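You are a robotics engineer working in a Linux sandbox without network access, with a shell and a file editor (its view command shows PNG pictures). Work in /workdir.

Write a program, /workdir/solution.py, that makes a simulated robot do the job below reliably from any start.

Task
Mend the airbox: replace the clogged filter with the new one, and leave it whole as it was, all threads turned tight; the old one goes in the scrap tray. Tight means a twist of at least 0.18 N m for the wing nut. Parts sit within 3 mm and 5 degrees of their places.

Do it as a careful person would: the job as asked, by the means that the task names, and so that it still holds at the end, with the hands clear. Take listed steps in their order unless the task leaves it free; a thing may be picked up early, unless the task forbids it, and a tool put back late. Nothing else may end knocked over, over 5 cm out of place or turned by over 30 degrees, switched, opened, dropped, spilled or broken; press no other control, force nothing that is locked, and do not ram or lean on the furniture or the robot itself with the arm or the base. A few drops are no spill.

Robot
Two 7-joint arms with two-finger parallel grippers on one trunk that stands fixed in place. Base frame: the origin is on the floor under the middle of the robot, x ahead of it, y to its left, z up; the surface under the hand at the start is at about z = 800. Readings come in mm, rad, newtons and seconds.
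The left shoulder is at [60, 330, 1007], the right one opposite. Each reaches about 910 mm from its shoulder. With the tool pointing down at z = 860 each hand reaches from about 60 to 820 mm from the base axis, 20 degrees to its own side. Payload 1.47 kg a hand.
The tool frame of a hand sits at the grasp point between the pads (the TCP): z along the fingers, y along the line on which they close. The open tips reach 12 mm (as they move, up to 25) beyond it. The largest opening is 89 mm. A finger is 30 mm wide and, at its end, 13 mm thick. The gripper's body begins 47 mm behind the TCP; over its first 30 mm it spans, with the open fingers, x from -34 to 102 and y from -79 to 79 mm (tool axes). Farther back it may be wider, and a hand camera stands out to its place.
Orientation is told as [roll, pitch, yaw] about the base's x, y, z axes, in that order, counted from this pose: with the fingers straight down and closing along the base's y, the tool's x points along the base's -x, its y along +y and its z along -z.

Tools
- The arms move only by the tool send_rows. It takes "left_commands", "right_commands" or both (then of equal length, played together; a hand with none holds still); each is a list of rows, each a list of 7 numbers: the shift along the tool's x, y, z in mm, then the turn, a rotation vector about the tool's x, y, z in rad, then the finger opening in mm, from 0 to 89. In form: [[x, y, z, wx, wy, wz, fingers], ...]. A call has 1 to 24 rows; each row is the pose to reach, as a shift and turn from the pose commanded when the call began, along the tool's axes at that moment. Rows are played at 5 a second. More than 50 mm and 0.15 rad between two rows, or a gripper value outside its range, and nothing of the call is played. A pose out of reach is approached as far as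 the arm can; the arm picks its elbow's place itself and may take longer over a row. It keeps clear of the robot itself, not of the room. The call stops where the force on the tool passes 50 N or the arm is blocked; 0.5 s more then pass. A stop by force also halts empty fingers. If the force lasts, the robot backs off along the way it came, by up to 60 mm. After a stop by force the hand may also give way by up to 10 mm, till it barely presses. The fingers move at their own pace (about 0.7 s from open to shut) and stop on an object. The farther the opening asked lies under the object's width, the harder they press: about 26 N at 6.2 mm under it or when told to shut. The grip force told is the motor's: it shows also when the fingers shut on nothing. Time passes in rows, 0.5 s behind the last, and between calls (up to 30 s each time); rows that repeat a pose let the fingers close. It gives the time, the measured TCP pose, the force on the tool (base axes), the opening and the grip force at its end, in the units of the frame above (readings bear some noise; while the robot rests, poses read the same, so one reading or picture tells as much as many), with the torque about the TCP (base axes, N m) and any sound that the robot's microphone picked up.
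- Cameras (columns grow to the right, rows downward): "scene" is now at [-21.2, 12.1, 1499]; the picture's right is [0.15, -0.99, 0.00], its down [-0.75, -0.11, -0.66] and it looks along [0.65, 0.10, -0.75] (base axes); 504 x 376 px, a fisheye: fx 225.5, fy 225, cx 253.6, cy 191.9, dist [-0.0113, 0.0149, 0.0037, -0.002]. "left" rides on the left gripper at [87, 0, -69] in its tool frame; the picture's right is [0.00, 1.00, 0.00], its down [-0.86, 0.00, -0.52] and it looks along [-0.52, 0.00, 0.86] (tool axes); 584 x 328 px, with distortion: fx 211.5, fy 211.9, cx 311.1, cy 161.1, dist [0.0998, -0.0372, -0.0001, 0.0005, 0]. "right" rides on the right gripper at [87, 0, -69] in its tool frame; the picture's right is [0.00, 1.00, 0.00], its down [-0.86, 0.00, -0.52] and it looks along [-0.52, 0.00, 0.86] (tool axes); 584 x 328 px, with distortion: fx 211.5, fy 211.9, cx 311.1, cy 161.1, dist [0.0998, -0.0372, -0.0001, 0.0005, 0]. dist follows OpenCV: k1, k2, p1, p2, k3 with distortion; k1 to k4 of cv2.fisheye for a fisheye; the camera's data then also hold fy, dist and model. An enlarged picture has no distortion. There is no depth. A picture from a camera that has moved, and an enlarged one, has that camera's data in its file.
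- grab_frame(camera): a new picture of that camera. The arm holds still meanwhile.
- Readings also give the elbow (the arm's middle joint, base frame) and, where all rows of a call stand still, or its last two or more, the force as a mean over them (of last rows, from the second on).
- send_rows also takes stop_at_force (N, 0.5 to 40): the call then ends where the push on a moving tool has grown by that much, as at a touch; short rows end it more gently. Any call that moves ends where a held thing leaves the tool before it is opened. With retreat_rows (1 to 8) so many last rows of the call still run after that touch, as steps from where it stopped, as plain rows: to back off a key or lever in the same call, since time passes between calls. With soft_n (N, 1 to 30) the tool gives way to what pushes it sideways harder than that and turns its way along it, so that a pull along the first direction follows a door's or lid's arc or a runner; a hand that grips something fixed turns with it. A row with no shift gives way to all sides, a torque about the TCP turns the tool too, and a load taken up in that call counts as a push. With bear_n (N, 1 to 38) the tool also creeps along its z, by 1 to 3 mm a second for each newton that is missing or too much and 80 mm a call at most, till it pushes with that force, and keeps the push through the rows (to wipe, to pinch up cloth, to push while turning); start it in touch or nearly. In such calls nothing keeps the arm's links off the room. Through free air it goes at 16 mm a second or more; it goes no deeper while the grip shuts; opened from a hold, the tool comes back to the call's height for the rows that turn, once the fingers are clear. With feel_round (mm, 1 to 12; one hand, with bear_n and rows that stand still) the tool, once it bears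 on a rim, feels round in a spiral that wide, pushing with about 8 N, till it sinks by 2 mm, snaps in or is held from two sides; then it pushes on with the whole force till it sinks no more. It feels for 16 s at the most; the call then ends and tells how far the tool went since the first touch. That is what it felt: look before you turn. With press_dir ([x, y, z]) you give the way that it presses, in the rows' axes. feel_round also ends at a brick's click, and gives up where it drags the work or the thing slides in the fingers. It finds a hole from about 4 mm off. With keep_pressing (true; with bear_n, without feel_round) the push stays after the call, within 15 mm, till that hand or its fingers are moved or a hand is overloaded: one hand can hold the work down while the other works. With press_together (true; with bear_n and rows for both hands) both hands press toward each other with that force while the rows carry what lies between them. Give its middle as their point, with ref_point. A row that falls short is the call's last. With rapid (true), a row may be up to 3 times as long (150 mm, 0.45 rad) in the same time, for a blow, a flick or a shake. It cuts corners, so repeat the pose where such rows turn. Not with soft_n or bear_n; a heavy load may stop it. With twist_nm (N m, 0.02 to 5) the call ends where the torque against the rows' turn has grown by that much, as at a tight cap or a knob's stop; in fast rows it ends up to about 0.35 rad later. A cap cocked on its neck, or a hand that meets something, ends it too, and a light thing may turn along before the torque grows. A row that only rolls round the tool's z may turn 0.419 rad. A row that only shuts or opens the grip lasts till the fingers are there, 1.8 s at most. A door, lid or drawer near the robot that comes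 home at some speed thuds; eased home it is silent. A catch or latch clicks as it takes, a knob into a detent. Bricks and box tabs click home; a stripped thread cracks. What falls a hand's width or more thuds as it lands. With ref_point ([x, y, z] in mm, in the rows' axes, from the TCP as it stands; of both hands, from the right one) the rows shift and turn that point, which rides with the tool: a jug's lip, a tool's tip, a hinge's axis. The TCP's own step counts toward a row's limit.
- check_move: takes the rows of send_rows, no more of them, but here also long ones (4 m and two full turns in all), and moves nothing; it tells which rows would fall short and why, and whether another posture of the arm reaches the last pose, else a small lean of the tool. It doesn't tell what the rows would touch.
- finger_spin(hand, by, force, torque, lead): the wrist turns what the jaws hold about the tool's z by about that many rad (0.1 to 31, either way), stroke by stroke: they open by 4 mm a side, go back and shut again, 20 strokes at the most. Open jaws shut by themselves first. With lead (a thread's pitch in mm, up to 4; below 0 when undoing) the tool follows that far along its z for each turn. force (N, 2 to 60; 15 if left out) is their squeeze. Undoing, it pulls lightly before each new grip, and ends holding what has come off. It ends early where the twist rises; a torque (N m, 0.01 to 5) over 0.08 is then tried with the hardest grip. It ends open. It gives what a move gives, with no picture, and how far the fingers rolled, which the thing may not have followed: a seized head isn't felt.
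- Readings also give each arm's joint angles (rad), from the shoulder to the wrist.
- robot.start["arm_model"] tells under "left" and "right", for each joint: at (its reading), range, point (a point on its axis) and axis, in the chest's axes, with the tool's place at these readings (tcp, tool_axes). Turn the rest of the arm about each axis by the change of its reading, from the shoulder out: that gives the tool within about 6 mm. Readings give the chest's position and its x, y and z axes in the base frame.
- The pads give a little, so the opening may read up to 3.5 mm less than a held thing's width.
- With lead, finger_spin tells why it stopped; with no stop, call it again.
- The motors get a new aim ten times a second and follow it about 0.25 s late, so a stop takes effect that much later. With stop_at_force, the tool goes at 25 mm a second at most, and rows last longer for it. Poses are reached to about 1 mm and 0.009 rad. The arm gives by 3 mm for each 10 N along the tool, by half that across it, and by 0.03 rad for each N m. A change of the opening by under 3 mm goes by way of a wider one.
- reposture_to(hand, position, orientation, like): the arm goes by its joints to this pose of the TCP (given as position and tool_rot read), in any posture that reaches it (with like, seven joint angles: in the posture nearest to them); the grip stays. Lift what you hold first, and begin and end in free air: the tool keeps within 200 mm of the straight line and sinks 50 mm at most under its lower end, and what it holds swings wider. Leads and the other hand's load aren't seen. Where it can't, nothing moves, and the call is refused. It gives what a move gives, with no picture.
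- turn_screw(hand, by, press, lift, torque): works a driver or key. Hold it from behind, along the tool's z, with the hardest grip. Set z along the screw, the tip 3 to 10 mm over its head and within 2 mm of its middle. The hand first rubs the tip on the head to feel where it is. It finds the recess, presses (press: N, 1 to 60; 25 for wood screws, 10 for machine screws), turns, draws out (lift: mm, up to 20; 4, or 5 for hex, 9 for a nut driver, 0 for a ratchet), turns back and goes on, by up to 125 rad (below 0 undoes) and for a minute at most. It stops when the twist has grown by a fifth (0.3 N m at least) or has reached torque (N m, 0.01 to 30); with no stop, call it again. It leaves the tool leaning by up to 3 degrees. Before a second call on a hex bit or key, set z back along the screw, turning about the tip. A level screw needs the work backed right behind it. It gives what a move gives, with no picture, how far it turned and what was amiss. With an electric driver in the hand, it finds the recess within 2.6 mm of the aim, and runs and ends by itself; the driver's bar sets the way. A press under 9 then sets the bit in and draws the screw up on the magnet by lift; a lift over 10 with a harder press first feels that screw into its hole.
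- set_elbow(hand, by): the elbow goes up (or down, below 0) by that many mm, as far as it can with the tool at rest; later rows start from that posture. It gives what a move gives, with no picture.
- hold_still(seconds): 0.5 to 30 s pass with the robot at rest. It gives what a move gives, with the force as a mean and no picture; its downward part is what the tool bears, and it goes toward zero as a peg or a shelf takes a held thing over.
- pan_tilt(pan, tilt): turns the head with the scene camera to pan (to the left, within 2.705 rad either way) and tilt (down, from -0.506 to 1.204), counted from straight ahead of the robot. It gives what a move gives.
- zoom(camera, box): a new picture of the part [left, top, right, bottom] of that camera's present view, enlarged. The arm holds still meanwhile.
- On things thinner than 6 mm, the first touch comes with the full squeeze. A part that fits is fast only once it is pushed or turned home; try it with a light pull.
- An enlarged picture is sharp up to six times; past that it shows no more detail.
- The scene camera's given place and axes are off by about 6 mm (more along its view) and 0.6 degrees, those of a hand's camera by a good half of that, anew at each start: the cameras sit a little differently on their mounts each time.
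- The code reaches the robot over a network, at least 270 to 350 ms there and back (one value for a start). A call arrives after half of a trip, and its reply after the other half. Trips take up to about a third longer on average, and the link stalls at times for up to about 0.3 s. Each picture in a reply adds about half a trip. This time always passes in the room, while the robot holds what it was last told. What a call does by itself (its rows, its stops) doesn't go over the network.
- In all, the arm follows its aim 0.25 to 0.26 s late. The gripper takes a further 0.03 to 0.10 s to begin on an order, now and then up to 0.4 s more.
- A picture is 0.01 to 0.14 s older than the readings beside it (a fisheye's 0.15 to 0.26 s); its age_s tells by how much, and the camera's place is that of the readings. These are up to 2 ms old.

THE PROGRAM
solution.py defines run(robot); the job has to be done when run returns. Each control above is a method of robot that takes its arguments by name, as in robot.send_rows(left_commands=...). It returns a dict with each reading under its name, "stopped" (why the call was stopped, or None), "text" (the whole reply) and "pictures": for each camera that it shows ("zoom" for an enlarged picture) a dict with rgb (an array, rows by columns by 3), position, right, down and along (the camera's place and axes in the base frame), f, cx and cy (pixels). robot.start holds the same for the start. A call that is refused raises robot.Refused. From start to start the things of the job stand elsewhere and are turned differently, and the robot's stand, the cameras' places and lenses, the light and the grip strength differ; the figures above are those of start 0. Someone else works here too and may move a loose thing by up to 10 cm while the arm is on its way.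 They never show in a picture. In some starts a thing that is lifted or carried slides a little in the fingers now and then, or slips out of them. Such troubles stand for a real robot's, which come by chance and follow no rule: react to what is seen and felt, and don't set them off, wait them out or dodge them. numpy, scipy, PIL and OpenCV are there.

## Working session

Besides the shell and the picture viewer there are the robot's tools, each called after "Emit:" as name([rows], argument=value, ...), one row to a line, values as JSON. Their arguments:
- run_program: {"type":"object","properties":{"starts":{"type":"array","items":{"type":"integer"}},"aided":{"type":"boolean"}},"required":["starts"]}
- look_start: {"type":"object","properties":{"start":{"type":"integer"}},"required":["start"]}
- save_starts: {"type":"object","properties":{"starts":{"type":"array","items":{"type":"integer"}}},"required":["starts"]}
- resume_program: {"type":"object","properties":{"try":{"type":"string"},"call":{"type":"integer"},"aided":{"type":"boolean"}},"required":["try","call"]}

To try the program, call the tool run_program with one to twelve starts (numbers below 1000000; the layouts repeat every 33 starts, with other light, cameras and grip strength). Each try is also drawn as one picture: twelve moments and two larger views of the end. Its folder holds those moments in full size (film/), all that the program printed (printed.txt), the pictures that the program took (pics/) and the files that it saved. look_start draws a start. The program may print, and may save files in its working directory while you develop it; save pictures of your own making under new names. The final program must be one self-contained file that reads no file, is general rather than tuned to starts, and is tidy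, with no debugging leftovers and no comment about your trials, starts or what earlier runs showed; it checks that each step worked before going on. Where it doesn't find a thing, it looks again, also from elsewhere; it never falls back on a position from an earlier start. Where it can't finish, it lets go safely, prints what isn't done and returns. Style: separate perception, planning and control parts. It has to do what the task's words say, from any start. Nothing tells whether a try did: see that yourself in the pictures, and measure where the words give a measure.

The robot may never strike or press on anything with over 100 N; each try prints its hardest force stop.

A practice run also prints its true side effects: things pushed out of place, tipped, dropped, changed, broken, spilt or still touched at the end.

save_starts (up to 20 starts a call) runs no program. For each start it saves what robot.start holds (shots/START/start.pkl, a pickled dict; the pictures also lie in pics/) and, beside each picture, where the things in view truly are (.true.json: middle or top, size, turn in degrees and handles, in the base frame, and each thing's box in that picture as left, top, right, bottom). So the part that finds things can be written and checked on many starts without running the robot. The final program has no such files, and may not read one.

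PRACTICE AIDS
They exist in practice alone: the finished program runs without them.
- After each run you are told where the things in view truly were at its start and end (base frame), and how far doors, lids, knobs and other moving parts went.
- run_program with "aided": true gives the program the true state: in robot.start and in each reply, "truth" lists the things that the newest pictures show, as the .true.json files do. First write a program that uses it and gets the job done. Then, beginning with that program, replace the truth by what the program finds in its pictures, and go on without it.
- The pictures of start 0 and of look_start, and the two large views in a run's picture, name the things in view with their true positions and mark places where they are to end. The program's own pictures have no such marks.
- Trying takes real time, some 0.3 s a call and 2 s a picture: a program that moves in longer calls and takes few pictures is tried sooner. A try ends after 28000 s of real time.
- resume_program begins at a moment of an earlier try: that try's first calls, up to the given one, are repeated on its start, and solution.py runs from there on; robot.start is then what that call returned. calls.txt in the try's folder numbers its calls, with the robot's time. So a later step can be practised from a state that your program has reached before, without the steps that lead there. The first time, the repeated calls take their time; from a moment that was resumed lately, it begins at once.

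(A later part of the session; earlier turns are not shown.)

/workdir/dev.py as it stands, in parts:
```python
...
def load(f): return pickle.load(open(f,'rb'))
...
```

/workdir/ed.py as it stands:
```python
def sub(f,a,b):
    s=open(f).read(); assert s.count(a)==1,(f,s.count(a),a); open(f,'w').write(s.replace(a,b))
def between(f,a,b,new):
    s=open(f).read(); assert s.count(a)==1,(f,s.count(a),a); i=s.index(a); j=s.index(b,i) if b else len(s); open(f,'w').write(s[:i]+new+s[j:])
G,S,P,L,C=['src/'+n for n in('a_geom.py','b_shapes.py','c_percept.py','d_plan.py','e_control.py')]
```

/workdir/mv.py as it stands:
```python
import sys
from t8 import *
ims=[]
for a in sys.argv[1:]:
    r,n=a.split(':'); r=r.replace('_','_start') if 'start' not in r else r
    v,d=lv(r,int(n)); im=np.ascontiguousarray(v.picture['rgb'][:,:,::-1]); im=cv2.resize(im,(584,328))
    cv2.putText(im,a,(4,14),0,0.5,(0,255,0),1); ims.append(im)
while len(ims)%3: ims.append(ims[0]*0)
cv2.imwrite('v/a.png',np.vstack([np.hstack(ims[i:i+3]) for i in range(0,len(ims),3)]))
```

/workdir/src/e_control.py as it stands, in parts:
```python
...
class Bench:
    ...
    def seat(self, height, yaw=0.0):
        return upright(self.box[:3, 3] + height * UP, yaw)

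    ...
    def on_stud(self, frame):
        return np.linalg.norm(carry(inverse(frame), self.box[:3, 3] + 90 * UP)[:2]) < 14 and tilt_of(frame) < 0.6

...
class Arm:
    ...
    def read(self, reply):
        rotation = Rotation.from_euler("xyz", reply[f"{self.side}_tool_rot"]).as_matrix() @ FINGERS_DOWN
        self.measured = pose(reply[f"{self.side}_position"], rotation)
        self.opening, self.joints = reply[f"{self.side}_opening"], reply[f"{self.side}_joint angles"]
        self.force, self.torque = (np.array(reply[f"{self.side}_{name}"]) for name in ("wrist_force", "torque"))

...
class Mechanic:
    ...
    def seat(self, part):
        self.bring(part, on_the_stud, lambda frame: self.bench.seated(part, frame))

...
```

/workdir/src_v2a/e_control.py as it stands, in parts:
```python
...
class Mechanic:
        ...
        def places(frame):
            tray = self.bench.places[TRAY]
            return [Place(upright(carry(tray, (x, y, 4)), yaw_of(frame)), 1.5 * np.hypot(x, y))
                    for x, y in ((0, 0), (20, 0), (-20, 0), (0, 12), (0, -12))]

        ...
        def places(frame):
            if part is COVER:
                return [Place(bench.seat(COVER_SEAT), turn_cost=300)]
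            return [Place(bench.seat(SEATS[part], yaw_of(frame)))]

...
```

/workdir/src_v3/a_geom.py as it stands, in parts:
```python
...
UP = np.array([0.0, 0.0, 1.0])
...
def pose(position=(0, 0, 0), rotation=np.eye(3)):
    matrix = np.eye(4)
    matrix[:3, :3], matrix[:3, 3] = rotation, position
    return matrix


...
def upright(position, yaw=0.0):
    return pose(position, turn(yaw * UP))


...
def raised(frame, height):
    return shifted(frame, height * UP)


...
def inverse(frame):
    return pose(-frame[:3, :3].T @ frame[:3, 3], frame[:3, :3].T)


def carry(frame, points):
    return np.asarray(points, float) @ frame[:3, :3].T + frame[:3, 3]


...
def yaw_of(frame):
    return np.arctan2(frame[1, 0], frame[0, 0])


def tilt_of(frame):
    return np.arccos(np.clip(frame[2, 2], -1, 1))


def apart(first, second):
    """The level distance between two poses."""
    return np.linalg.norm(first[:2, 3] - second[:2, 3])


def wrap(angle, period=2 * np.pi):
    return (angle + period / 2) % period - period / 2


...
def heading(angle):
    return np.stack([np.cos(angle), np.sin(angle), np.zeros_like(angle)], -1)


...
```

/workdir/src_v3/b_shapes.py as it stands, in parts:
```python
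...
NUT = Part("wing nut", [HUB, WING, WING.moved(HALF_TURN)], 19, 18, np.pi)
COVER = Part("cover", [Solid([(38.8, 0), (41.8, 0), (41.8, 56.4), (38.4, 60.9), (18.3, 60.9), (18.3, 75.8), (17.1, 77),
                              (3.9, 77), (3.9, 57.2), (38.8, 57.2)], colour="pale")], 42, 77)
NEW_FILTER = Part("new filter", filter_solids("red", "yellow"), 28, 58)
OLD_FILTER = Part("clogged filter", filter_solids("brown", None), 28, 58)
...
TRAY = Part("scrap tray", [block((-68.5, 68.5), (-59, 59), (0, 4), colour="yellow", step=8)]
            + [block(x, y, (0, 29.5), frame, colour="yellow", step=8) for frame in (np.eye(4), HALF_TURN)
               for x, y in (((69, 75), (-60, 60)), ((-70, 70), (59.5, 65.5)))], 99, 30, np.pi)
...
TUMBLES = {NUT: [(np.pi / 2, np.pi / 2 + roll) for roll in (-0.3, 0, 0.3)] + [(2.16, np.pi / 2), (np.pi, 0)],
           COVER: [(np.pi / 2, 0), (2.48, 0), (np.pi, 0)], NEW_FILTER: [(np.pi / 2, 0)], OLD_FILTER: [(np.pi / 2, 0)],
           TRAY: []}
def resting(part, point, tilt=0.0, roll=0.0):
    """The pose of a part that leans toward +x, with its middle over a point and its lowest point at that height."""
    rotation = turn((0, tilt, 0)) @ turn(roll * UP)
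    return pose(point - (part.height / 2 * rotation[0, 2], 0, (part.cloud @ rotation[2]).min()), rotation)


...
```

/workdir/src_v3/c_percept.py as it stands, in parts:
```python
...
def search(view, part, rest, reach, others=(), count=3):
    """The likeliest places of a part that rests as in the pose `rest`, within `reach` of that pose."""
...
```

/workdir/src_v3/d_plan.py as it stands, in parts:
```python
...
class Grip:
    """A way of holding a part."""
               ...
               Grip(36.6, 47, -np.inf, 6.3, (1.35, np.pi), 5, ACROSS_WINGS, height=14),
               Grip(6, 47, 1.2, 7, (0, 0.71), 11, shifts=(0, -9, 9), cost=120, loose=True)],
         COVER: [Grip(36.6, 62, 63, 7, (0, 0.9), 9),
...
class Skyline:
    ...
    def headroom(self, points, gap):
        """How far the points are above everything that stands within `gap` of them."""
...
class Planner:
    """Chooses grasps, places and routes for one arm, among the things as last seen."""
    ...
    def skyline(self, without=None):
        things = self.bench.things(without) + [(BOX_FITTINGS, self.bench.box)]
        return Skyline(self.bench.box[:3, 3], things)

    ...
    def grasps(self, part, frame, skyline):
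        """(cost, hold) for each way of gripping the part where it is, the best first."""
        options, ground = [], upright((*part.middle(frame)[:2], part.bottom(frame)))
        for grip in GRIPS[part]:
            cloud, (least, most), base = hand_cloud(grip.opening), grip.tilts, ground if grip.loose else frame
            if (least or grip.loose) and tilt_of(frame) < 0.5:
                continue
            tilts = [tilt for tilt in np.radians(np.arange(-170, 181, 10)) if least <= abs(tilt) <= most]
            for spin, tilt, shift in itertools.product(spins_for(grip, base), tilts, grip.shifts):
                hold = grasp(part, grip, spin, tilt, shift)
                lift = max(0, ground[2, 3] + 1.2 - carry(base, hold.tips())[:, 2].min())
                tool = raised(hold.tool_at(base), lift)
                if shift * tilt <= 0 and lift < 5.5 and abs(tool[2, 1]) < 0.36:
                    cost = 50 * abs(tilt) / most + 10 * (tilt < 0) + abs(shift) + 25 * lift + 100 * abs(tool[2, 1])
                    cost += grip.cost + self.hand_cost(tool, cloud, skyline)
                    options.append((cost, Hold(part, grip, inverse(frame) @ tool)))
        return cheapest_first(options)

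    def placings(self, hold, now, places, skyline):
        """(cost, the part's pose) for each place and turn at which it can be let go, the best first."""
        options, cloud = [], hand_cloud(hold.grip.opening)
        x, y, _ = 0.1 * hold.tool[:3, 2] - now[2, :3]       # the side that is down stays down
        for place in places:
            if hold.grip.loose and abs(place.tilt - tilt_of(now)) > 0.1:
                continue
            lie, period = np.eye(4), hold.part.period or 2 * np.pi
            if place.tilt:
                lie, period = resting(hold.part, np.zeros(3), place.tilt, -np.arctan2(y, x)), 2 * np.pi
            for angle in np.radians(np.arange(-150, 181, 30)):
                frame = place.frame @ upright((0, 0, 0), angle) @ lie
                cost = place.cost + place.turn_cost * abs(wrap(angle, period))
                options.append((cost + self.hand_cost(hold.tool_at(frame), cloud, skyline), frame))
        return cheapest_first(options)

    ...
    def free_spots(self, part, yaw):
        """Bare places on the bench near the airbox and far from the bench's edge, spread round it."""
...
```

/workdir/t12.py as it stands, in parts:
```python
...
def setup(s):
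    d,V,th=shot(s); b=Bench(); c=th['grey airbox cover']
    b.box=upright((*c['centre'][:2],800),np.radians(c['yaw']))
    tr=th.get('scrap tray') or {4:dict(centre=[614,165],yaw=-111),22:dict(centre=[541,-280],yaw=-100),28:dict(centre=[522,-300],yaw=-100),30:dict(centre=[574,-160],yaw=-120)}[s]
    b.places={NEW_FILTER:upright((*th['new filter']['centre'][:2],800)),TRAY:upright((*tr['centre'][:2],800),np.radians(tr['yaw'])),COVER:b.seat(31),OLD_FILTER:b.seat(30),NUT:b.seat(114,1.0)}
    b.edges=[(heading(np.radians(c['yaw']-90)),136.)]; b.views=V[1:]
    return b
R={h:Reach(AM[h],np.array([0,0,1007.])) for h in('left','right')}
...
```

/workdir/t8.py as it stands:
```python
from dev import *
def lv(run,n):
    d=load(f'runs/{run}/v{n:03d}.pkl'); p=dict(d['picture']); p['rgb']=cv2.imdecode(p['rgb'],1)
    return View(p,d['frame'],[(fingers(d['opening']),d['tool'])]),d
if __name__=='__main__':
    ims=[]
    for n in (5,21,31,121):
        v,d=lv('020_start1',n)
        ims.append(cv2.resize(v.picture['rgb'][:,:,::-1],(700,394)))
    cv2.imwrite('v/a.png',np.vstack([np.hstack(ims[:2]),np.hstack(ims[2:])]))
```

View /workdir/v/a.png

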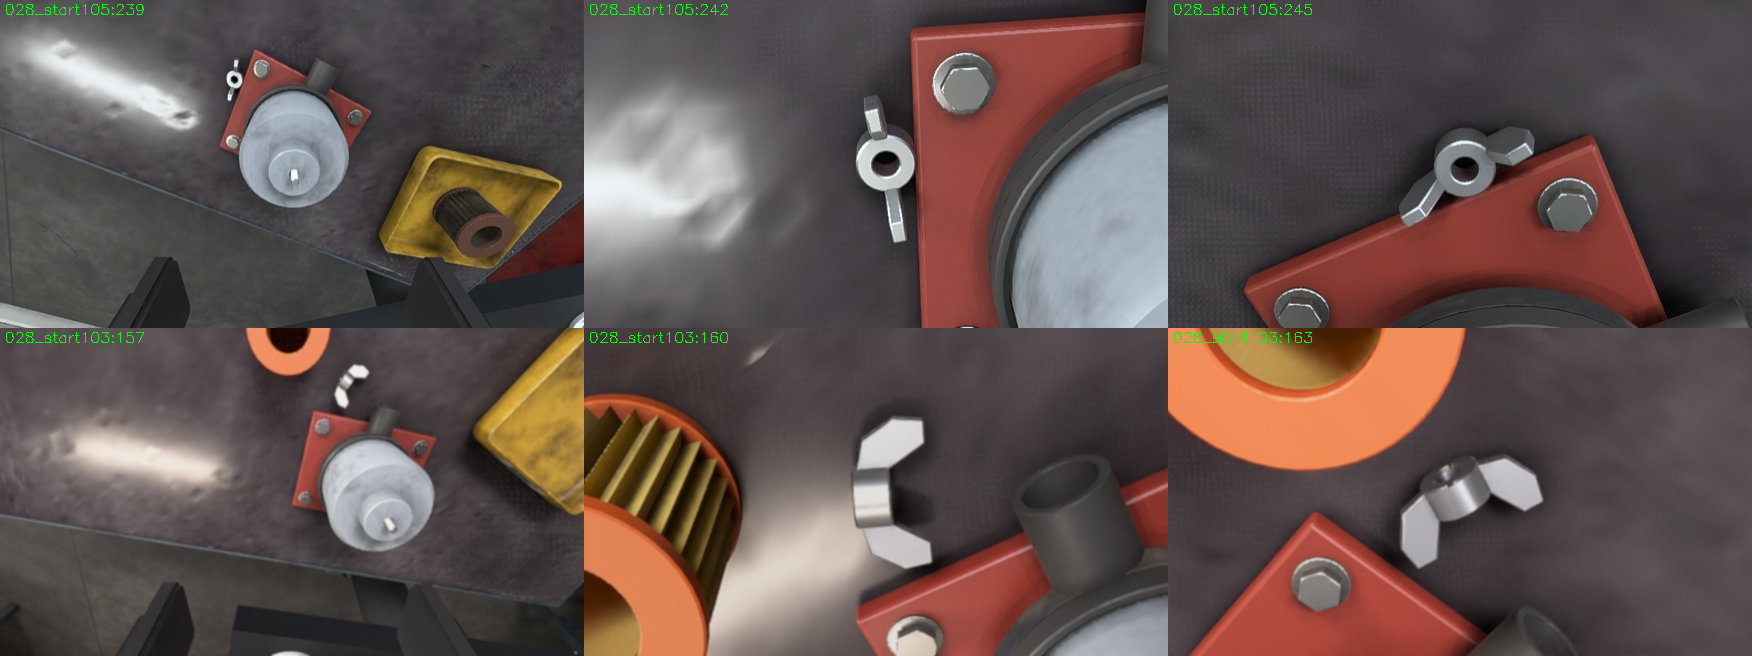

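```bash
cd /workdir && cat > land.py <<'E'
import glob,re,sys,numpy as np
for f in sorted(glob.glob('runs/*/log.txt')):
    L=open(f).read().split('\n'); box=None
    for i,l in enumerate(L):
        m=re.search(r'survey \w+ \[([\d.-]+) ([\d.-]+) [\d.]+ y(-?\d+)',l)
        if m: box=np.array(m.groups(),float)
        m=re.search(r'Astray the (.*) slipped',l)
        if m and box is not None:
            name=m.group(1); inj='inj' if any('INJECT' in x for x in L[max(0,i-3):i]) else 'NAT'
            t=None
            for k in L[i+1:i+12]:
                t=re.search(r'(pin|find|measure) '+name+r'.*TRUE\[(-?\d+) (-?\d+) (-?\d+) y(-?\d+) t(\d+)',k)
                if t: break
            if t:
                x,y,z,yw,tl=map(int,t.groups()[1:]); d=np.array([x,y])-box[:2]; a=np.radians(box[2]); c,s=np.cos(a),np.sin(a)
                print(name[:8].ljust(8),inj,f[5:-8].ljust(13),'r%3d box(%4d,%4d) z%4d t%d'%(np.hypot(*d),c*d[0]+s*d[1],-s*d[0]+c*d[1],z-800,tl))
            else: print(name[:8].ljust(8),inj,f[5:-8],'?')
E
python3 land.py | sort -s -k1,1 | awk '{print}' ; ls runs | wc -l
```

```text
clogged  NAT 024_start5    r  0 box(   0,   0) z  30 t0
clogged  inj 025_start0    r  0 box(   0,   0) z  30 t0
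clogged  inj 025_start17   r  0 box(   0,   0) z  30 t0
clogged  inj 025_start17   r196 box(-183, -69) z  -6 t90
clogged  inj 025_start23   r117 box(-103,  56) z -11 t90
clogged  inj 025_start23   r111 box(-110,  16) z   0 t90
clogged  inj 025_start28   r130 box(-128, -23) z  -8 t90
clogged  inj 025_start5    r  1 box(   0,   1) z  30 t0
clogged  inj 025_start5    r 69 box( -63, -26) z   4 t60
clogged  NAT 026_start51   r107 box(-107,  -7) z   0 t0
cover    NAT 024_start25   r1043 box( 518, 905) z-800 t0
cover    NAT 024_start4    r 17 box(   0,  17) z  30 t37
cover    NAT 024_start5    r165 box(  57,-155) z   0 t0
cover    NAT 024_start9    r  0 box(   0,   0) z  34 t3
cover    inj 025_start0    r138 box( -61,-124) z   0 t0
cover    NAT 025_start0    r138 box( -61,-124) z   0 t0
cover    NAT 025_start0    r 18 box(  16,   7) z  26 t36
cover    inj 025_start0    r 18 box(  15,   9) z  23 t37
cover    inj 025_start12   r308 box( 305, -36) z   0 t180
cover    inj 025_start17   r234 box( -65,-225) z -17 t143
cover    inj 025_start19   r  0 box(   0,   0) z  31 t0
cover    inj 025_start19   r269 box( 231,-136) z  -2 t90
cover    NAT 025_start23   r149 box( -65,-134) z   0 t0
cover    inj 025_start23   r154 box( -76,-134) z  -4 t23
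cover    inj 025_start25   r 18 box( -18,   1) z  28 t37
cover    NAT 025_start25   r  0 box(   0,   0) z  31 t0
cover    NAT 025_start25   r144 box( 134, -51) z   0 t0
cover    inj 025_start25   r142 box( 133, -51) z   0 t0
cover    inj 025_start25   r152 box( 129, -80) z   0 t0
cover    inj 025_start25   r348 box( 348,  22) z-816 t90
cover    inj 025_start32   r 17 box(   9, -15) z  23 t37
cover    inj 025_start32   r  0 box(   0,   0) z  31 t0
cover    inj 025_start32   r  1 box(   0,   1) z  31 t0
cover    inj 025_start4    r169 box( -34,-165) z   0 t0
cover    inj 025_start4    r281 box( 246,-137) z -14 t90
cover    NAT 025_start4    r115 box( 104, -49) z   0 t0
cover    inj 025_start5    r186 box(  66,-173) z   0 t180
cover    inj 025_start9    r351 box(-239,-257) z -23 t143
cover    NAT 026_start34   r  1 box(   1,   0) z  33 t4
cover    NAT 028_start104  r268 box(  93,-251) z -18 t142
cover    NAT 028_start105  r162 box( -55,-153) z   0 t0
new filt inj 025_start0    r174 box( 161,  67) z   0 t90
new filt NAT 025_start0    r212 box( 212,  -1) z   0 t180
new filt inj 025_start0    r127 box( -39,-120) z -11 t90
new filt NAT 025_start0    r141 box( -37,-136) z   0 t180
new filt inj 025_start0    r116 box( -64, -96) z  -3 t90
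new filt inj 025_start16   r120 box( 119, -15) z   0 t0
new filt inj 025_start16   r112 box( 111, -14) z   0 t180
new filt inj 025_start16   r111 box( 110, -13) z   0 t180
new filt inj 025_start16   r  0 box(   0,   0) z  30 t180
new filt inj 025_start19   r148 box(   9,-148) z  -4 t90
new filt inj 025_start19   r  1 box(   0,   0) z  30 t180
new filt inj 025_start25   r165 box( 126,-106) z   0 t0
new filt inj 025_start25   r  0 box(   0,   0) z  30 t0
new filt inj 025_start25   r  0 box(   0,   0) z  30 t0
new filt inj 025_start32   r139 box( -42,-132) z   0 t0
new filt inj 025_start4    r  0 box(   0,   0) z  30 t0
new filt inj 025_start4    r121 box( -39,-114) z   0 t0
new filt inj 025_start4    r123 box( -41,-115) z   0 t0
new filt inj 025_start4    r  0 box(   0,   0) z  30 t0
new filt NAT 027_start14   r150 box( 150,  13) z   0 t0
new filt NAT 027_start8    r108 box(  91, -58) z   0 t0
new filt NAT 028_start101  r180 box( 171, -55) z   0 t0
wing nut NAT 024_start12   r123 box( 102, -69) z   0 t0
wing nut NAT 024_start17   r144 box(-118,  82) z   0 t0
wing nut NAT 024_start5    r 93 box( -53, -76) z   0 t0
wing nut NAT 025_start0    r118 box( 118,  12) z   0 t0
wing nut inj 025_start0    r118 box( 118,   8) z   0 t0
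wing nut inj 025_start0    r101 box(  96,  32) z   0 t0
wing nut inj 025_start0    r164 box( 145,  75) z  -5 t122
wing nut inj 025_start16   r 35 box(   2, -35) z  88 t90
wing nut inj 025_start32   r 31 box(  -9, -29) z  92 t0
wing nut inj 025_start32   r123 box( 123,   0) z   0 t0
wing nut inj 025_start32   r 13 box(  13,   0) z 108 t0
wing nut NAT 025_start32   r  0 box(   0,   0) z 114 t0
wing nut inj 025_start32   r146 box( 146,   0) z   0 t0
wing nut inj 025_start4    r116 box( 116,   0) z   0 t0
wing nut NAT 026_start34   r 79 box( -19, -77) z   0 t0
wing nut NAT 026_start35   r127 box( 124,  25) z  -4 t90
wing nut NAT 028_start102  r126 box( -68, 106) z  -5 t122
wing nut NAT 028_start102  r260 box( 256,  46) z-804 t90
wing nut NAT 028_start103  r 86 box(  37, -78) z  -4 t90
wing nut NAT 028_start104  r 99 box( -38,  91) z   0 t0
wing nut NAT 028_start105  r 72 box(  69, -19) z   0 t0
wing nut NAT 028_start108  r144 box(-117,  83) z   0 t0
84
```

```bash
cd /workdir && export OMP_NUM_THREADS=1 OPENBLAS_NUM_THREADS=1 && cat > t21.py <<'E'
from t12 import *
import collections
def g(s):
    rng=np.random.default_rng(s); b=setup(s); out=[]
    h=min(R,key=lambda h:max(np.array([np.linalg.norm((x[:3,3]-R[h].shoulder)[:2]) for x in(b.box,b.places[NEW_FILTER],b.places[TRAY])])/(660,830,790)))
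    Ps=[Planner(R[h],b),Planner(R['left' if h=='right' else 'right'],b)]; P=Ps[0]
    part=NUT; way=([(0,0)]+TUMBLES[part])[int(sys.argv[1])]
    spot=P.free_spots(NUT,0)[0].frame[:3,3]; b.places[NUT]=upright(spot); park=P.free_spots(COVER,0)[0].frame
    b.places[OLD_FILTER]=raised(b.places[TRAY],4); away=b.places[NEW_FILTER]
    while len(out)<8:
        b.places[COVER]=b.seat(31); b.places[NEW_FILTER]=b.seat(30); sky=P.skyline(without=part)
        pt=b.box[:3,3]+rng.uniform(50,105)*heading(np.arctan2(*(spot-b.box[:3,3])[1::-1])+rng.normal(0,0.9))
        for fl in (0,8):
            fr=upright(pt+fl*UP,rng.uniform(0,7))@resting(part,np.zeros(3),*way)
            if sky.headroom(carry(fr,part.cloud)+0.6*UP,0)>=0:
                l=carry(inverse(b.box),pt)
                if fl==0 or (abs(l[0])<60 and abs(l[1])<48): break
        else: continue
        b.places[part]=fr; res='none'
        for name,c,n in (('on',b.seat(31),b.seat(30)),('off',park,b.seat(30)),('empty',park,away)):
            b.places[COVER]=c; b.places[NEW_FILTER]=n; sky=P.skyline(without=part)
            if any(p.grasps(part,fr,sky) for p in Ps): res=name; break
        out.append((int(apart(pose(pt),b.box)//10*10),res,fl))
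        if res=='none' and len(sys.argv)>2: print(s,carry(inverse(b.box),pt).round(),fl,'yaw',round(np.degrees(wrap(yaw_of(fr)-yaw_of(b.box)))),'d',[int(np.linalg.norm((pt-p.reach.shoulder)[:2])) for p in Ps])
    return out
if __name__=='__main__':
    c=collections.Counter(x for o in Pool(2).imap(g,range(0,33,2)) for x in o)
    for fl in (0,8):
      for r in range(50,110,10):
        d={k:c[r,k,fl] for k in('on','off','empty','none')}
        if sum(d.values()): print(fl,r,d)
E
time python3 t21.py 0 v; time python3 t21.py 1;
```

```text
10 [96. -1.  0.] 0 yaw 159 d [565, 552]
10 [75. 36.  0.] 0 yaw 47 d [605, 581]
14 [-44.  61.   0.] 0 yaw -4 d [667, 692]
18 [17. 80.  0.] 0 yaw -176 d [673, 696]
18 [57. -6.  0.] 8 yaw -85 d [579, 639]
22 [-23. -72.   0.] 0 yaw 117 d [637, 656]
22 [28. 76.  0.] 0 yaw -60 d [648, 793]
30 [55. -8.  0.] 8 yaw -125 d [614, 600]
30 [ 26. -67.   0.] 0 yaw 41 d [564, 619]
0 70 {'on': 9, 'off': 0, 'empty': 1, 'none': 5}
0 80 {'on': 35, 'off': 0, 'empty': 0, 'none': 4}
0 90 {'on': 42, 'off': 1, 'empty': 1, 'none': 2}
0 100 {'on': 33, 'off': 0, 'empty': 0, 'none': 0}
8 50 {'on': 0, 'off': 0, 'empty': 0, 'none': 3}
0 60 {'on': 0, 'off': 0, 'empty': 0, 'none': 1}
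0 70 {'on': 8, 'off': 1, 'empty': 0, 'none': 5}
0 80 {'on': 33, 'off': 4, 'empty': 0, 'none': 1}
0 90 {'on': 45, 'off': 0, 'empty': 0, 'none': 1}
0 100 {'on': 34, 'off': 0, 'empty': 0, 'none': 0}
8 50 {'on': 0, 'off': 0, 'empty': 0, 'none': 2}
8 60 {'on': 0, 'off': 1, 'empty': 0, 'none': 0}
real	0m12.298s
user	0m22.700s
sys	0m0.491s

real	0m22.049s
user	0m42.634s
sys	0m0.307s
```

```bash
cd /workdir && export OMP_NUM_THREADS=1 OPENBLAS_NUM_THREADS=1 && python3 - <<'E'
from ed import *
sub(L,"""               Grip(6, 47, 1.2, 7, (0, 0.71), 11, shifts=(0, -9, 9), cost=120, loose=True)],""",
"""               Grip(6, 47, 1.2, 7, (0, 0.71), 11, shifts=(0, -9, 9), cost=120, loose=True),
               Grip(6, 43, 9.5, 4, (0, 0.71), 13, shifts=(0, -7, 7, -13, 13), cost=240, loose=True)],""")
sub(L,"""            if (least or grip.loose) and tilt_of(frame) < 0.5:""","""            if least and tilt_of(frame) < 0.5:""")
sub(L,"""            if hold.grip.loose and abs(place.tilt - tilt_of(now)) > 0.1:""","""            if hold.grip.loose and (abs(place.tilt - tilt_of(now)) > 0.1 or self.bench.on_stud(place.frame)):""")
E
python3 -c "
import pickle;m=pickle.load(open('arm_model.pkl','rb'));print(m['left']['range'])"
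time python3 t21.py 0 v; time python3 t21.py 2 v;
```

```text
[[-3.05433, 3.05433], [-2.02458, 2.05949], [-3.05433, 3.05433], [-0.05236, 3.15905], [-3.05433, 3.05433], [-1.65806, 3.10669], [-3.05433, 3.05433]]
0 70 {'on': 15, 'off': 0, 'empty': 0, 'none': 0}
0 80 {'on': 39, 'off': 0, 'empty': 0, 'none': 0}
0 90 {'on': 46, 'off': 0, 'empty': 0, 'none': 0}
0 100 {'on': 33, 'off': 0, 'empty': 0, 'none': 0}
8 50 {'on': 0, 'off': 3, 'empty': 0, 'none': 0}
0 70 {'on': 7, 'off': 0, 'empty': 0, 'none': 0}
0 80 {'on': 32, 'off': 0, 'empty': 0, 'none': 0}
0 90 {'on': 59, 'off': 0, 'empty': 0, 'none': 0}
0 100 {'on': 35, 'off': 0, 'empty': 0, 'none': 0}
8 50 {'on': 0, 'off': 3, 'empty': 0, 'none': 0}
real	0m35.921s
user	1m8.497s
sys	0m0.367s

real	0m39.097s
user	1m13.561s
sys	0m0.374s
```

```bash
cd /workdir && sed -n '155,168p' runs/027_start20/calls.txt | cut -c1-250; python3 mv.py 027_start20:158 027_start20:162 027_start20:181 028_start103:311 028_start102:264 028_start102:239
```

```text
155 386.5 s send_rows
156 387.9 s send_rows
157 388.9 s reposture_to
158 389.2 s zoom
159 391.4 s send_rows
160 395.5 s send_rows
161 396.5 s send_rows
162 396.8 s zoom
163 400.6 s send_rows
164 402.1 s send_rows
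165 403.6 s send_rows
166 405.4 s send_rows
167 405.7 s zoom
168 436.9 s send_rows
```

View /workdir/v/a.png

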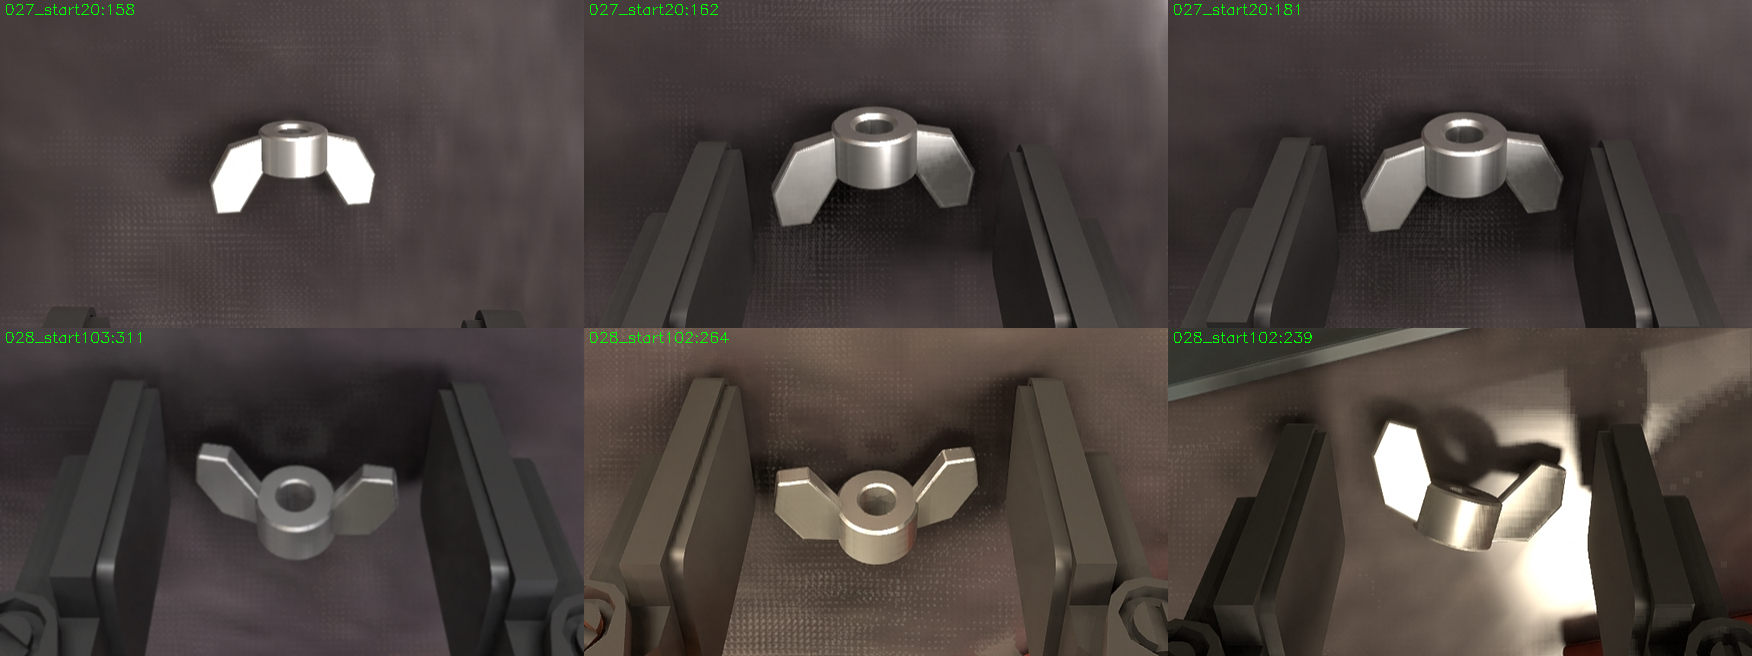

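```bash
cd /workdir && cat > var.py <<'E'
import numpy as np
from scipy.spatial.transform import Rotation
def run(robot):
    r=robot.start
    side=min(('left','right'),key=lambda h:r[h+'_position'][2])
    def show(r,t):
        n=[x for x in r.get('truth',[]) if x['name']=='wing nut']
        print(t,r[side+'_position'],'open',r[side+'_opening'],'F',r[side+'_wrist_force'],n and {k:n[0][k] for k in('centre','tilt','yaw')},r['stopped'])
    R=Rotation.from_euler('xyz',r[side+'_tool_rot']).as_matrix()@np.diag([-1,1,-1.]); print(np.degrees(r[side+'_tool_rot']),R[2]); show(r,'start')
    def go(dz,g,n=2,**o):
        d=R.T@[0,0,dz]; r=robot.send_rows(**{side+'_commands':[[*map(float,d),0,0,0,g]]*n},**o); show(r,'dz %s g %s'%(dz,g)); return r
    VARIANT
E
sed 's/VARIANT/go(-1.5,47); go(0,40); go(0,36); go(0,33); go(0,30); robot.zoom(camera=side,box=[200,100,420,260]); go(0,21); go(10,21,4)/' var.py > solution.py
```

```text
(no output)
```

Emit:
resume_program(try="027_start20", call=162, aided=true)

```text
start 20: the program crashed; ended at 391 s after 0 calls; force stops 0; side effects: none; picture: runs/029_start20/film.png
truly, at the start (base frame, mm): new filter middle [670.0, 140.0, 829.0], turned 88.0 degrees; grey airbox cover middle [544.0, -49.0, 870.0], turned -135.0 degrees; wing nut middle [544.0, -49.0, 917.0], turned -135.0 degrees; scrap tray top [468.0, -263.0, 804.0], turned -141.0 degrees; scrap tray middle [468.0, -263.0, 815.0], turned -141.0 degrees
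truly, at the end (base frame, mm): new filter middle [670.0, 140.0, 829.0], turned 88.0 degrees; grey airbox cover middle [544.0, -49.0, 870.0], turned -135.0 degrees; wing nut middle [705.0, -11.0, 807.0], turned -29.0 degrees; scrap tray top [468.0, -263.0, 804.0], turned -141.0 degrees; bolt dish middle [866.0, -81.0, 821.0], turned -135.0 degrees; scrap tray middle [468.0, -263.0, 815.0], turned -141.0 degrees; gear selector star middle [758.0, -390.0, 913.0], turned to 0.0 degrees (shut 0.0, open 216.0); cover bolt middle [714.0, -403.0, 938.0], turned -135.0 degrees; crankshaft middle [877.0, -375.0, 889.0], turned to 0.0 degrees (shut 0.0, open 360.0)
truly, parts that move: gear selector star turns from 0 (shut) to 216 (open) degrees: 0 at the start, 0 to 0 on the way, 0 at the end; main shaft turns from 0 (shut) to 360 (open) degrees: 0 at the start, 0 to 0 on the way, 0 at the end; crankshaft turns from 0 (shut) to 360 (open) degrees: 0 at the start, 0 to 0 on the way, 0 at the end; right carton flap turns from 0 (shut) to 190 (open) degrees: -0 at the start, -0 to -0 on the way, -0 at the end
Traceback (most recent call last):
  File "solution.py", line 5, in run
    side=min(('left','right'),key=lambda h:r[h+'_position'][2])
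  File "solution.py", line 5, in <lambda>
    side=min(('left','right'),key=lambda h:r[h+'_position'][2])
                                           ~^^^^^^^^^^^^^^^
KeyError: 'left_position'
```

Emit:
resume_program(try="027_start20", call=161, aided=true)

```text
start 20: the program ran to its end; ended at 401 s after 8 calls; force stops 0; side effects: af nut is still touched; picture: runs/030_start20/film.png
truly, at the start (base frame, mm): new filter middle [670.0, 140.0, 829.0], turned 88.0 degrees; grey airbox cover middle [544.0, -49.0, 870.0], turned -135.0 degrees; wing nut middle [544.0, -49.0, 917.0], turned -135.0 degrees; scrap tray top [468.0, -263.0, 804.0], turned -141.0 degrees; scrap tray middle [468.0, -263.0, 815.0], turned -141.0 degrees
truly, at the end (base frame, mm): new filter middle [670.0, 140.0, 829.0], turned 88.0 degrees; grey airbox cover middle [544.0, -49.0, 870.0], turned -135.0 degrees; wing nut middle [706.0, -12.0, 817.0], turned -26.0 degrees; scrap tray top [468.0, -263.0, 804.0], turned -141.0 degrees; bolt dish middle [866.0, -81.0, 821.0], turned -135.0 degrees; scrap tray middle [468.0, -263.0, 815.0], turned -141.0 degrees; gear selector star middle [758.0, -390.0, 913.0], turned to 0.0 degrees (shut 0.0, open 216.0); cover bolt middle [714.0, -403.0, 938.0], turned -135.0 degrees; crankshaft middle [877.0, -375.0, 889.0], turned to 0.0 degrees (shut 0.0, open 360.0)
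truly, parts that move: gear selector star turns from 0 (shut) to 216 (open) degrees: 0 at the start, 0 to 0 on the way, 0 at the end; main shaft turns from 0 (shut) to 360 (open) degrees: 0 at the start, 0 to 0 on the way, 0 at the end; crankshaft turns from 0 (shut) to 360 (open) degrees: 0 at the start, 0 to 0 on the way, 0 at the end; right carton flap turns from 0 (shut) to 190 (open) degrees: -0 at the start, -0 to -0 on the way, -0 at the end
[ 1.14591559e-01  9.16732472e+00 -1.32697025e+02] [ 0.15931821  0.00197445 -0.98722531]
start [698.3, -22.0, 828.1] open 46.7 F [-0.1, -0.9, 0.9] {'centre': [705.0, -11.0, 807.0], 'tilt': 90, 'yaw': -29.0} None
dz -1.5 g 47 [699.0, -21.0, 826.8] open 46.7 F [0.4, -0.6, 0.0] {'centre': [705.0, -11.0, 807.0], 'tilt': 90, 'yaw': -29.0} None
dz 0 g 40 [699.0, -21.0, 826.8] open 39.8 F [-0.4, 0.7, -0.4] {'centre': [706.0, -12.0, 807.0], 'tilt': 90, 'yaw': -28.0} None
dz 0 g 36 [699.0, -21.0, 826.7] open 36.3 F [0.0, 0.1, -1.0] {'centre': [706.0, -12.0, 807.0], 'tilt': 90, 'yaw': -26.0} None
dz 0 g 33 [699.0, -21.0, 826.8] open 36.3 F [-0.4, 0.0, 0.4] {'centre': [706.0, -12.0, 807.0], 'tilt': 90, 'yaw': -26.0} None
dz 0 g 30 [699.0, -21.0, 826.8] open 36.3 F [0.2, 1.0, 0.5] {'centre': [706.0, -12.0, 807.0], 'tilt': 90, 'yaw': -26.0} None
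dz 0 g 21 [699.0, -21.0, 826.9] open 36.3 F [0.2, 0.2, 0.3] {'centre': [706.0, -12.0, 807.0], 'tilt': 90, 'yaw': -26.0} None
dz 10 g 21 [699.0, -21.2, 835.7] open 36.3 F [-0.1, -0.8, -0.5] {'centre': [706.0, -12.0, 817.0], 'tilt': 90, 'yaw': -26.0} None
```

```bash
cd /workdir && sed 's/VARIANT/go(0,21); go(0,47); go(-1,47,1); go(-3,47,2,stop_at_force=3); go(0,21); go(10,21,4)/' var.py > solution.py
```

```text
(no output)
```

Emit:
resume_program(try="027_start20", call=161, aided=true)

```text
start 20: the program ran to its end; ended at 400 s after 6 calls; force stops 0; side effects: af nut is still touched; picture: runs/031_start20/film.png
truly, at the start (base frame, mm): new filter middle [670.0, 140.0, 829.0], turned 88.0 degrees; grey airbox cover middle [544.0, -49.0, 870.0], turned -135.0 degrees; wing nut middle [544.0, -49.0, 917.0], turned -135.0 degrees; scrap tray top [468.0, -263.0, 804.0], turned -141.0 degrees; scrap tray middle [468.0, -263.0, 815.0], turned -141.0 degrees
truly, at the end (base frame, mm): new filter middle [670.0, 140.0, 829.0], turned 88.0 degrees; grey airbox cover middle [544.0, -49.0, 870.0], turned -135.0 degrees; wing nut middle [706.0, -15.0, 816.0], turned -52.0 degrees; scrap tray top [468.0, -263.0, 804.0], turned -141.0 degrees; bolt dish middle [866.0, -81.0, 821.0], turned -135.0 degrees; scrap tray middle [468.0, -263.0, 815.0], turned -141.0 degrees
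[ 1.14591559e-01  9.16732472e+00 -1.32697025e+02] [ 0.15931821  0.00197445 -0.98722531]
start [698.3, -22.0, 828.1] open 46.7 F [-0.1, -0.9, 0.9] {'centre': [705.0, -11.0, 807.0], 'tilt': 90, 'yaw': -29.0} None
dz 0 g 21 [700.2, -21.8, 831.9] open 23.2 F [0.2, -0.7, 4.9] {'centre': [706.0, -9.0, 812.0], 'tilt': 87, 'yaw': -38.0} None
dz 0 g 47 [700.6, -21.7, 831.5] open 46.8 F [-0.1, -0.5, -0.6] {'centre': [709.0, -18.0, 807.0], 'tilt': 90, 'yaw': -48.0} None
dz -1 g 47 [699.5, -22.3, 826.0] open 46.8 F [0.2, 0.2, -0.6] {'centre': [709.0, -18.0, 807.0], 'tilt': 90, 'yaw': -48.0} None
dz -3 g 47 [699.2, -22.2, 825.7] open 46.8 F [-0.4, -0.7, 0.9] {'centre': [709.0, -18.0, 807.0], 'tilt': 90, 'yaw': -48.0} stopped in row 2 (right hand): the force on the tool changed by as much as was asked; the commanded pose now lies on the row's line, as far along as the tool got
dz 0 g 21 [700.0, -22.3, 826.7] open 36.9 F [0.5, 1.0, 2.6] {'centre': [706.0, -15.0, 808.0], 'tilt': 92, 'yaw': -52.0} None
dz 10 g 21 [698.6, -22.8, 834.9] open 36.9 F [-0.3, 0.5, -1.0] {'centre': [706.0, -15.0, 816.0], 'tilt': 92, 'yaw': -52.0} None
```

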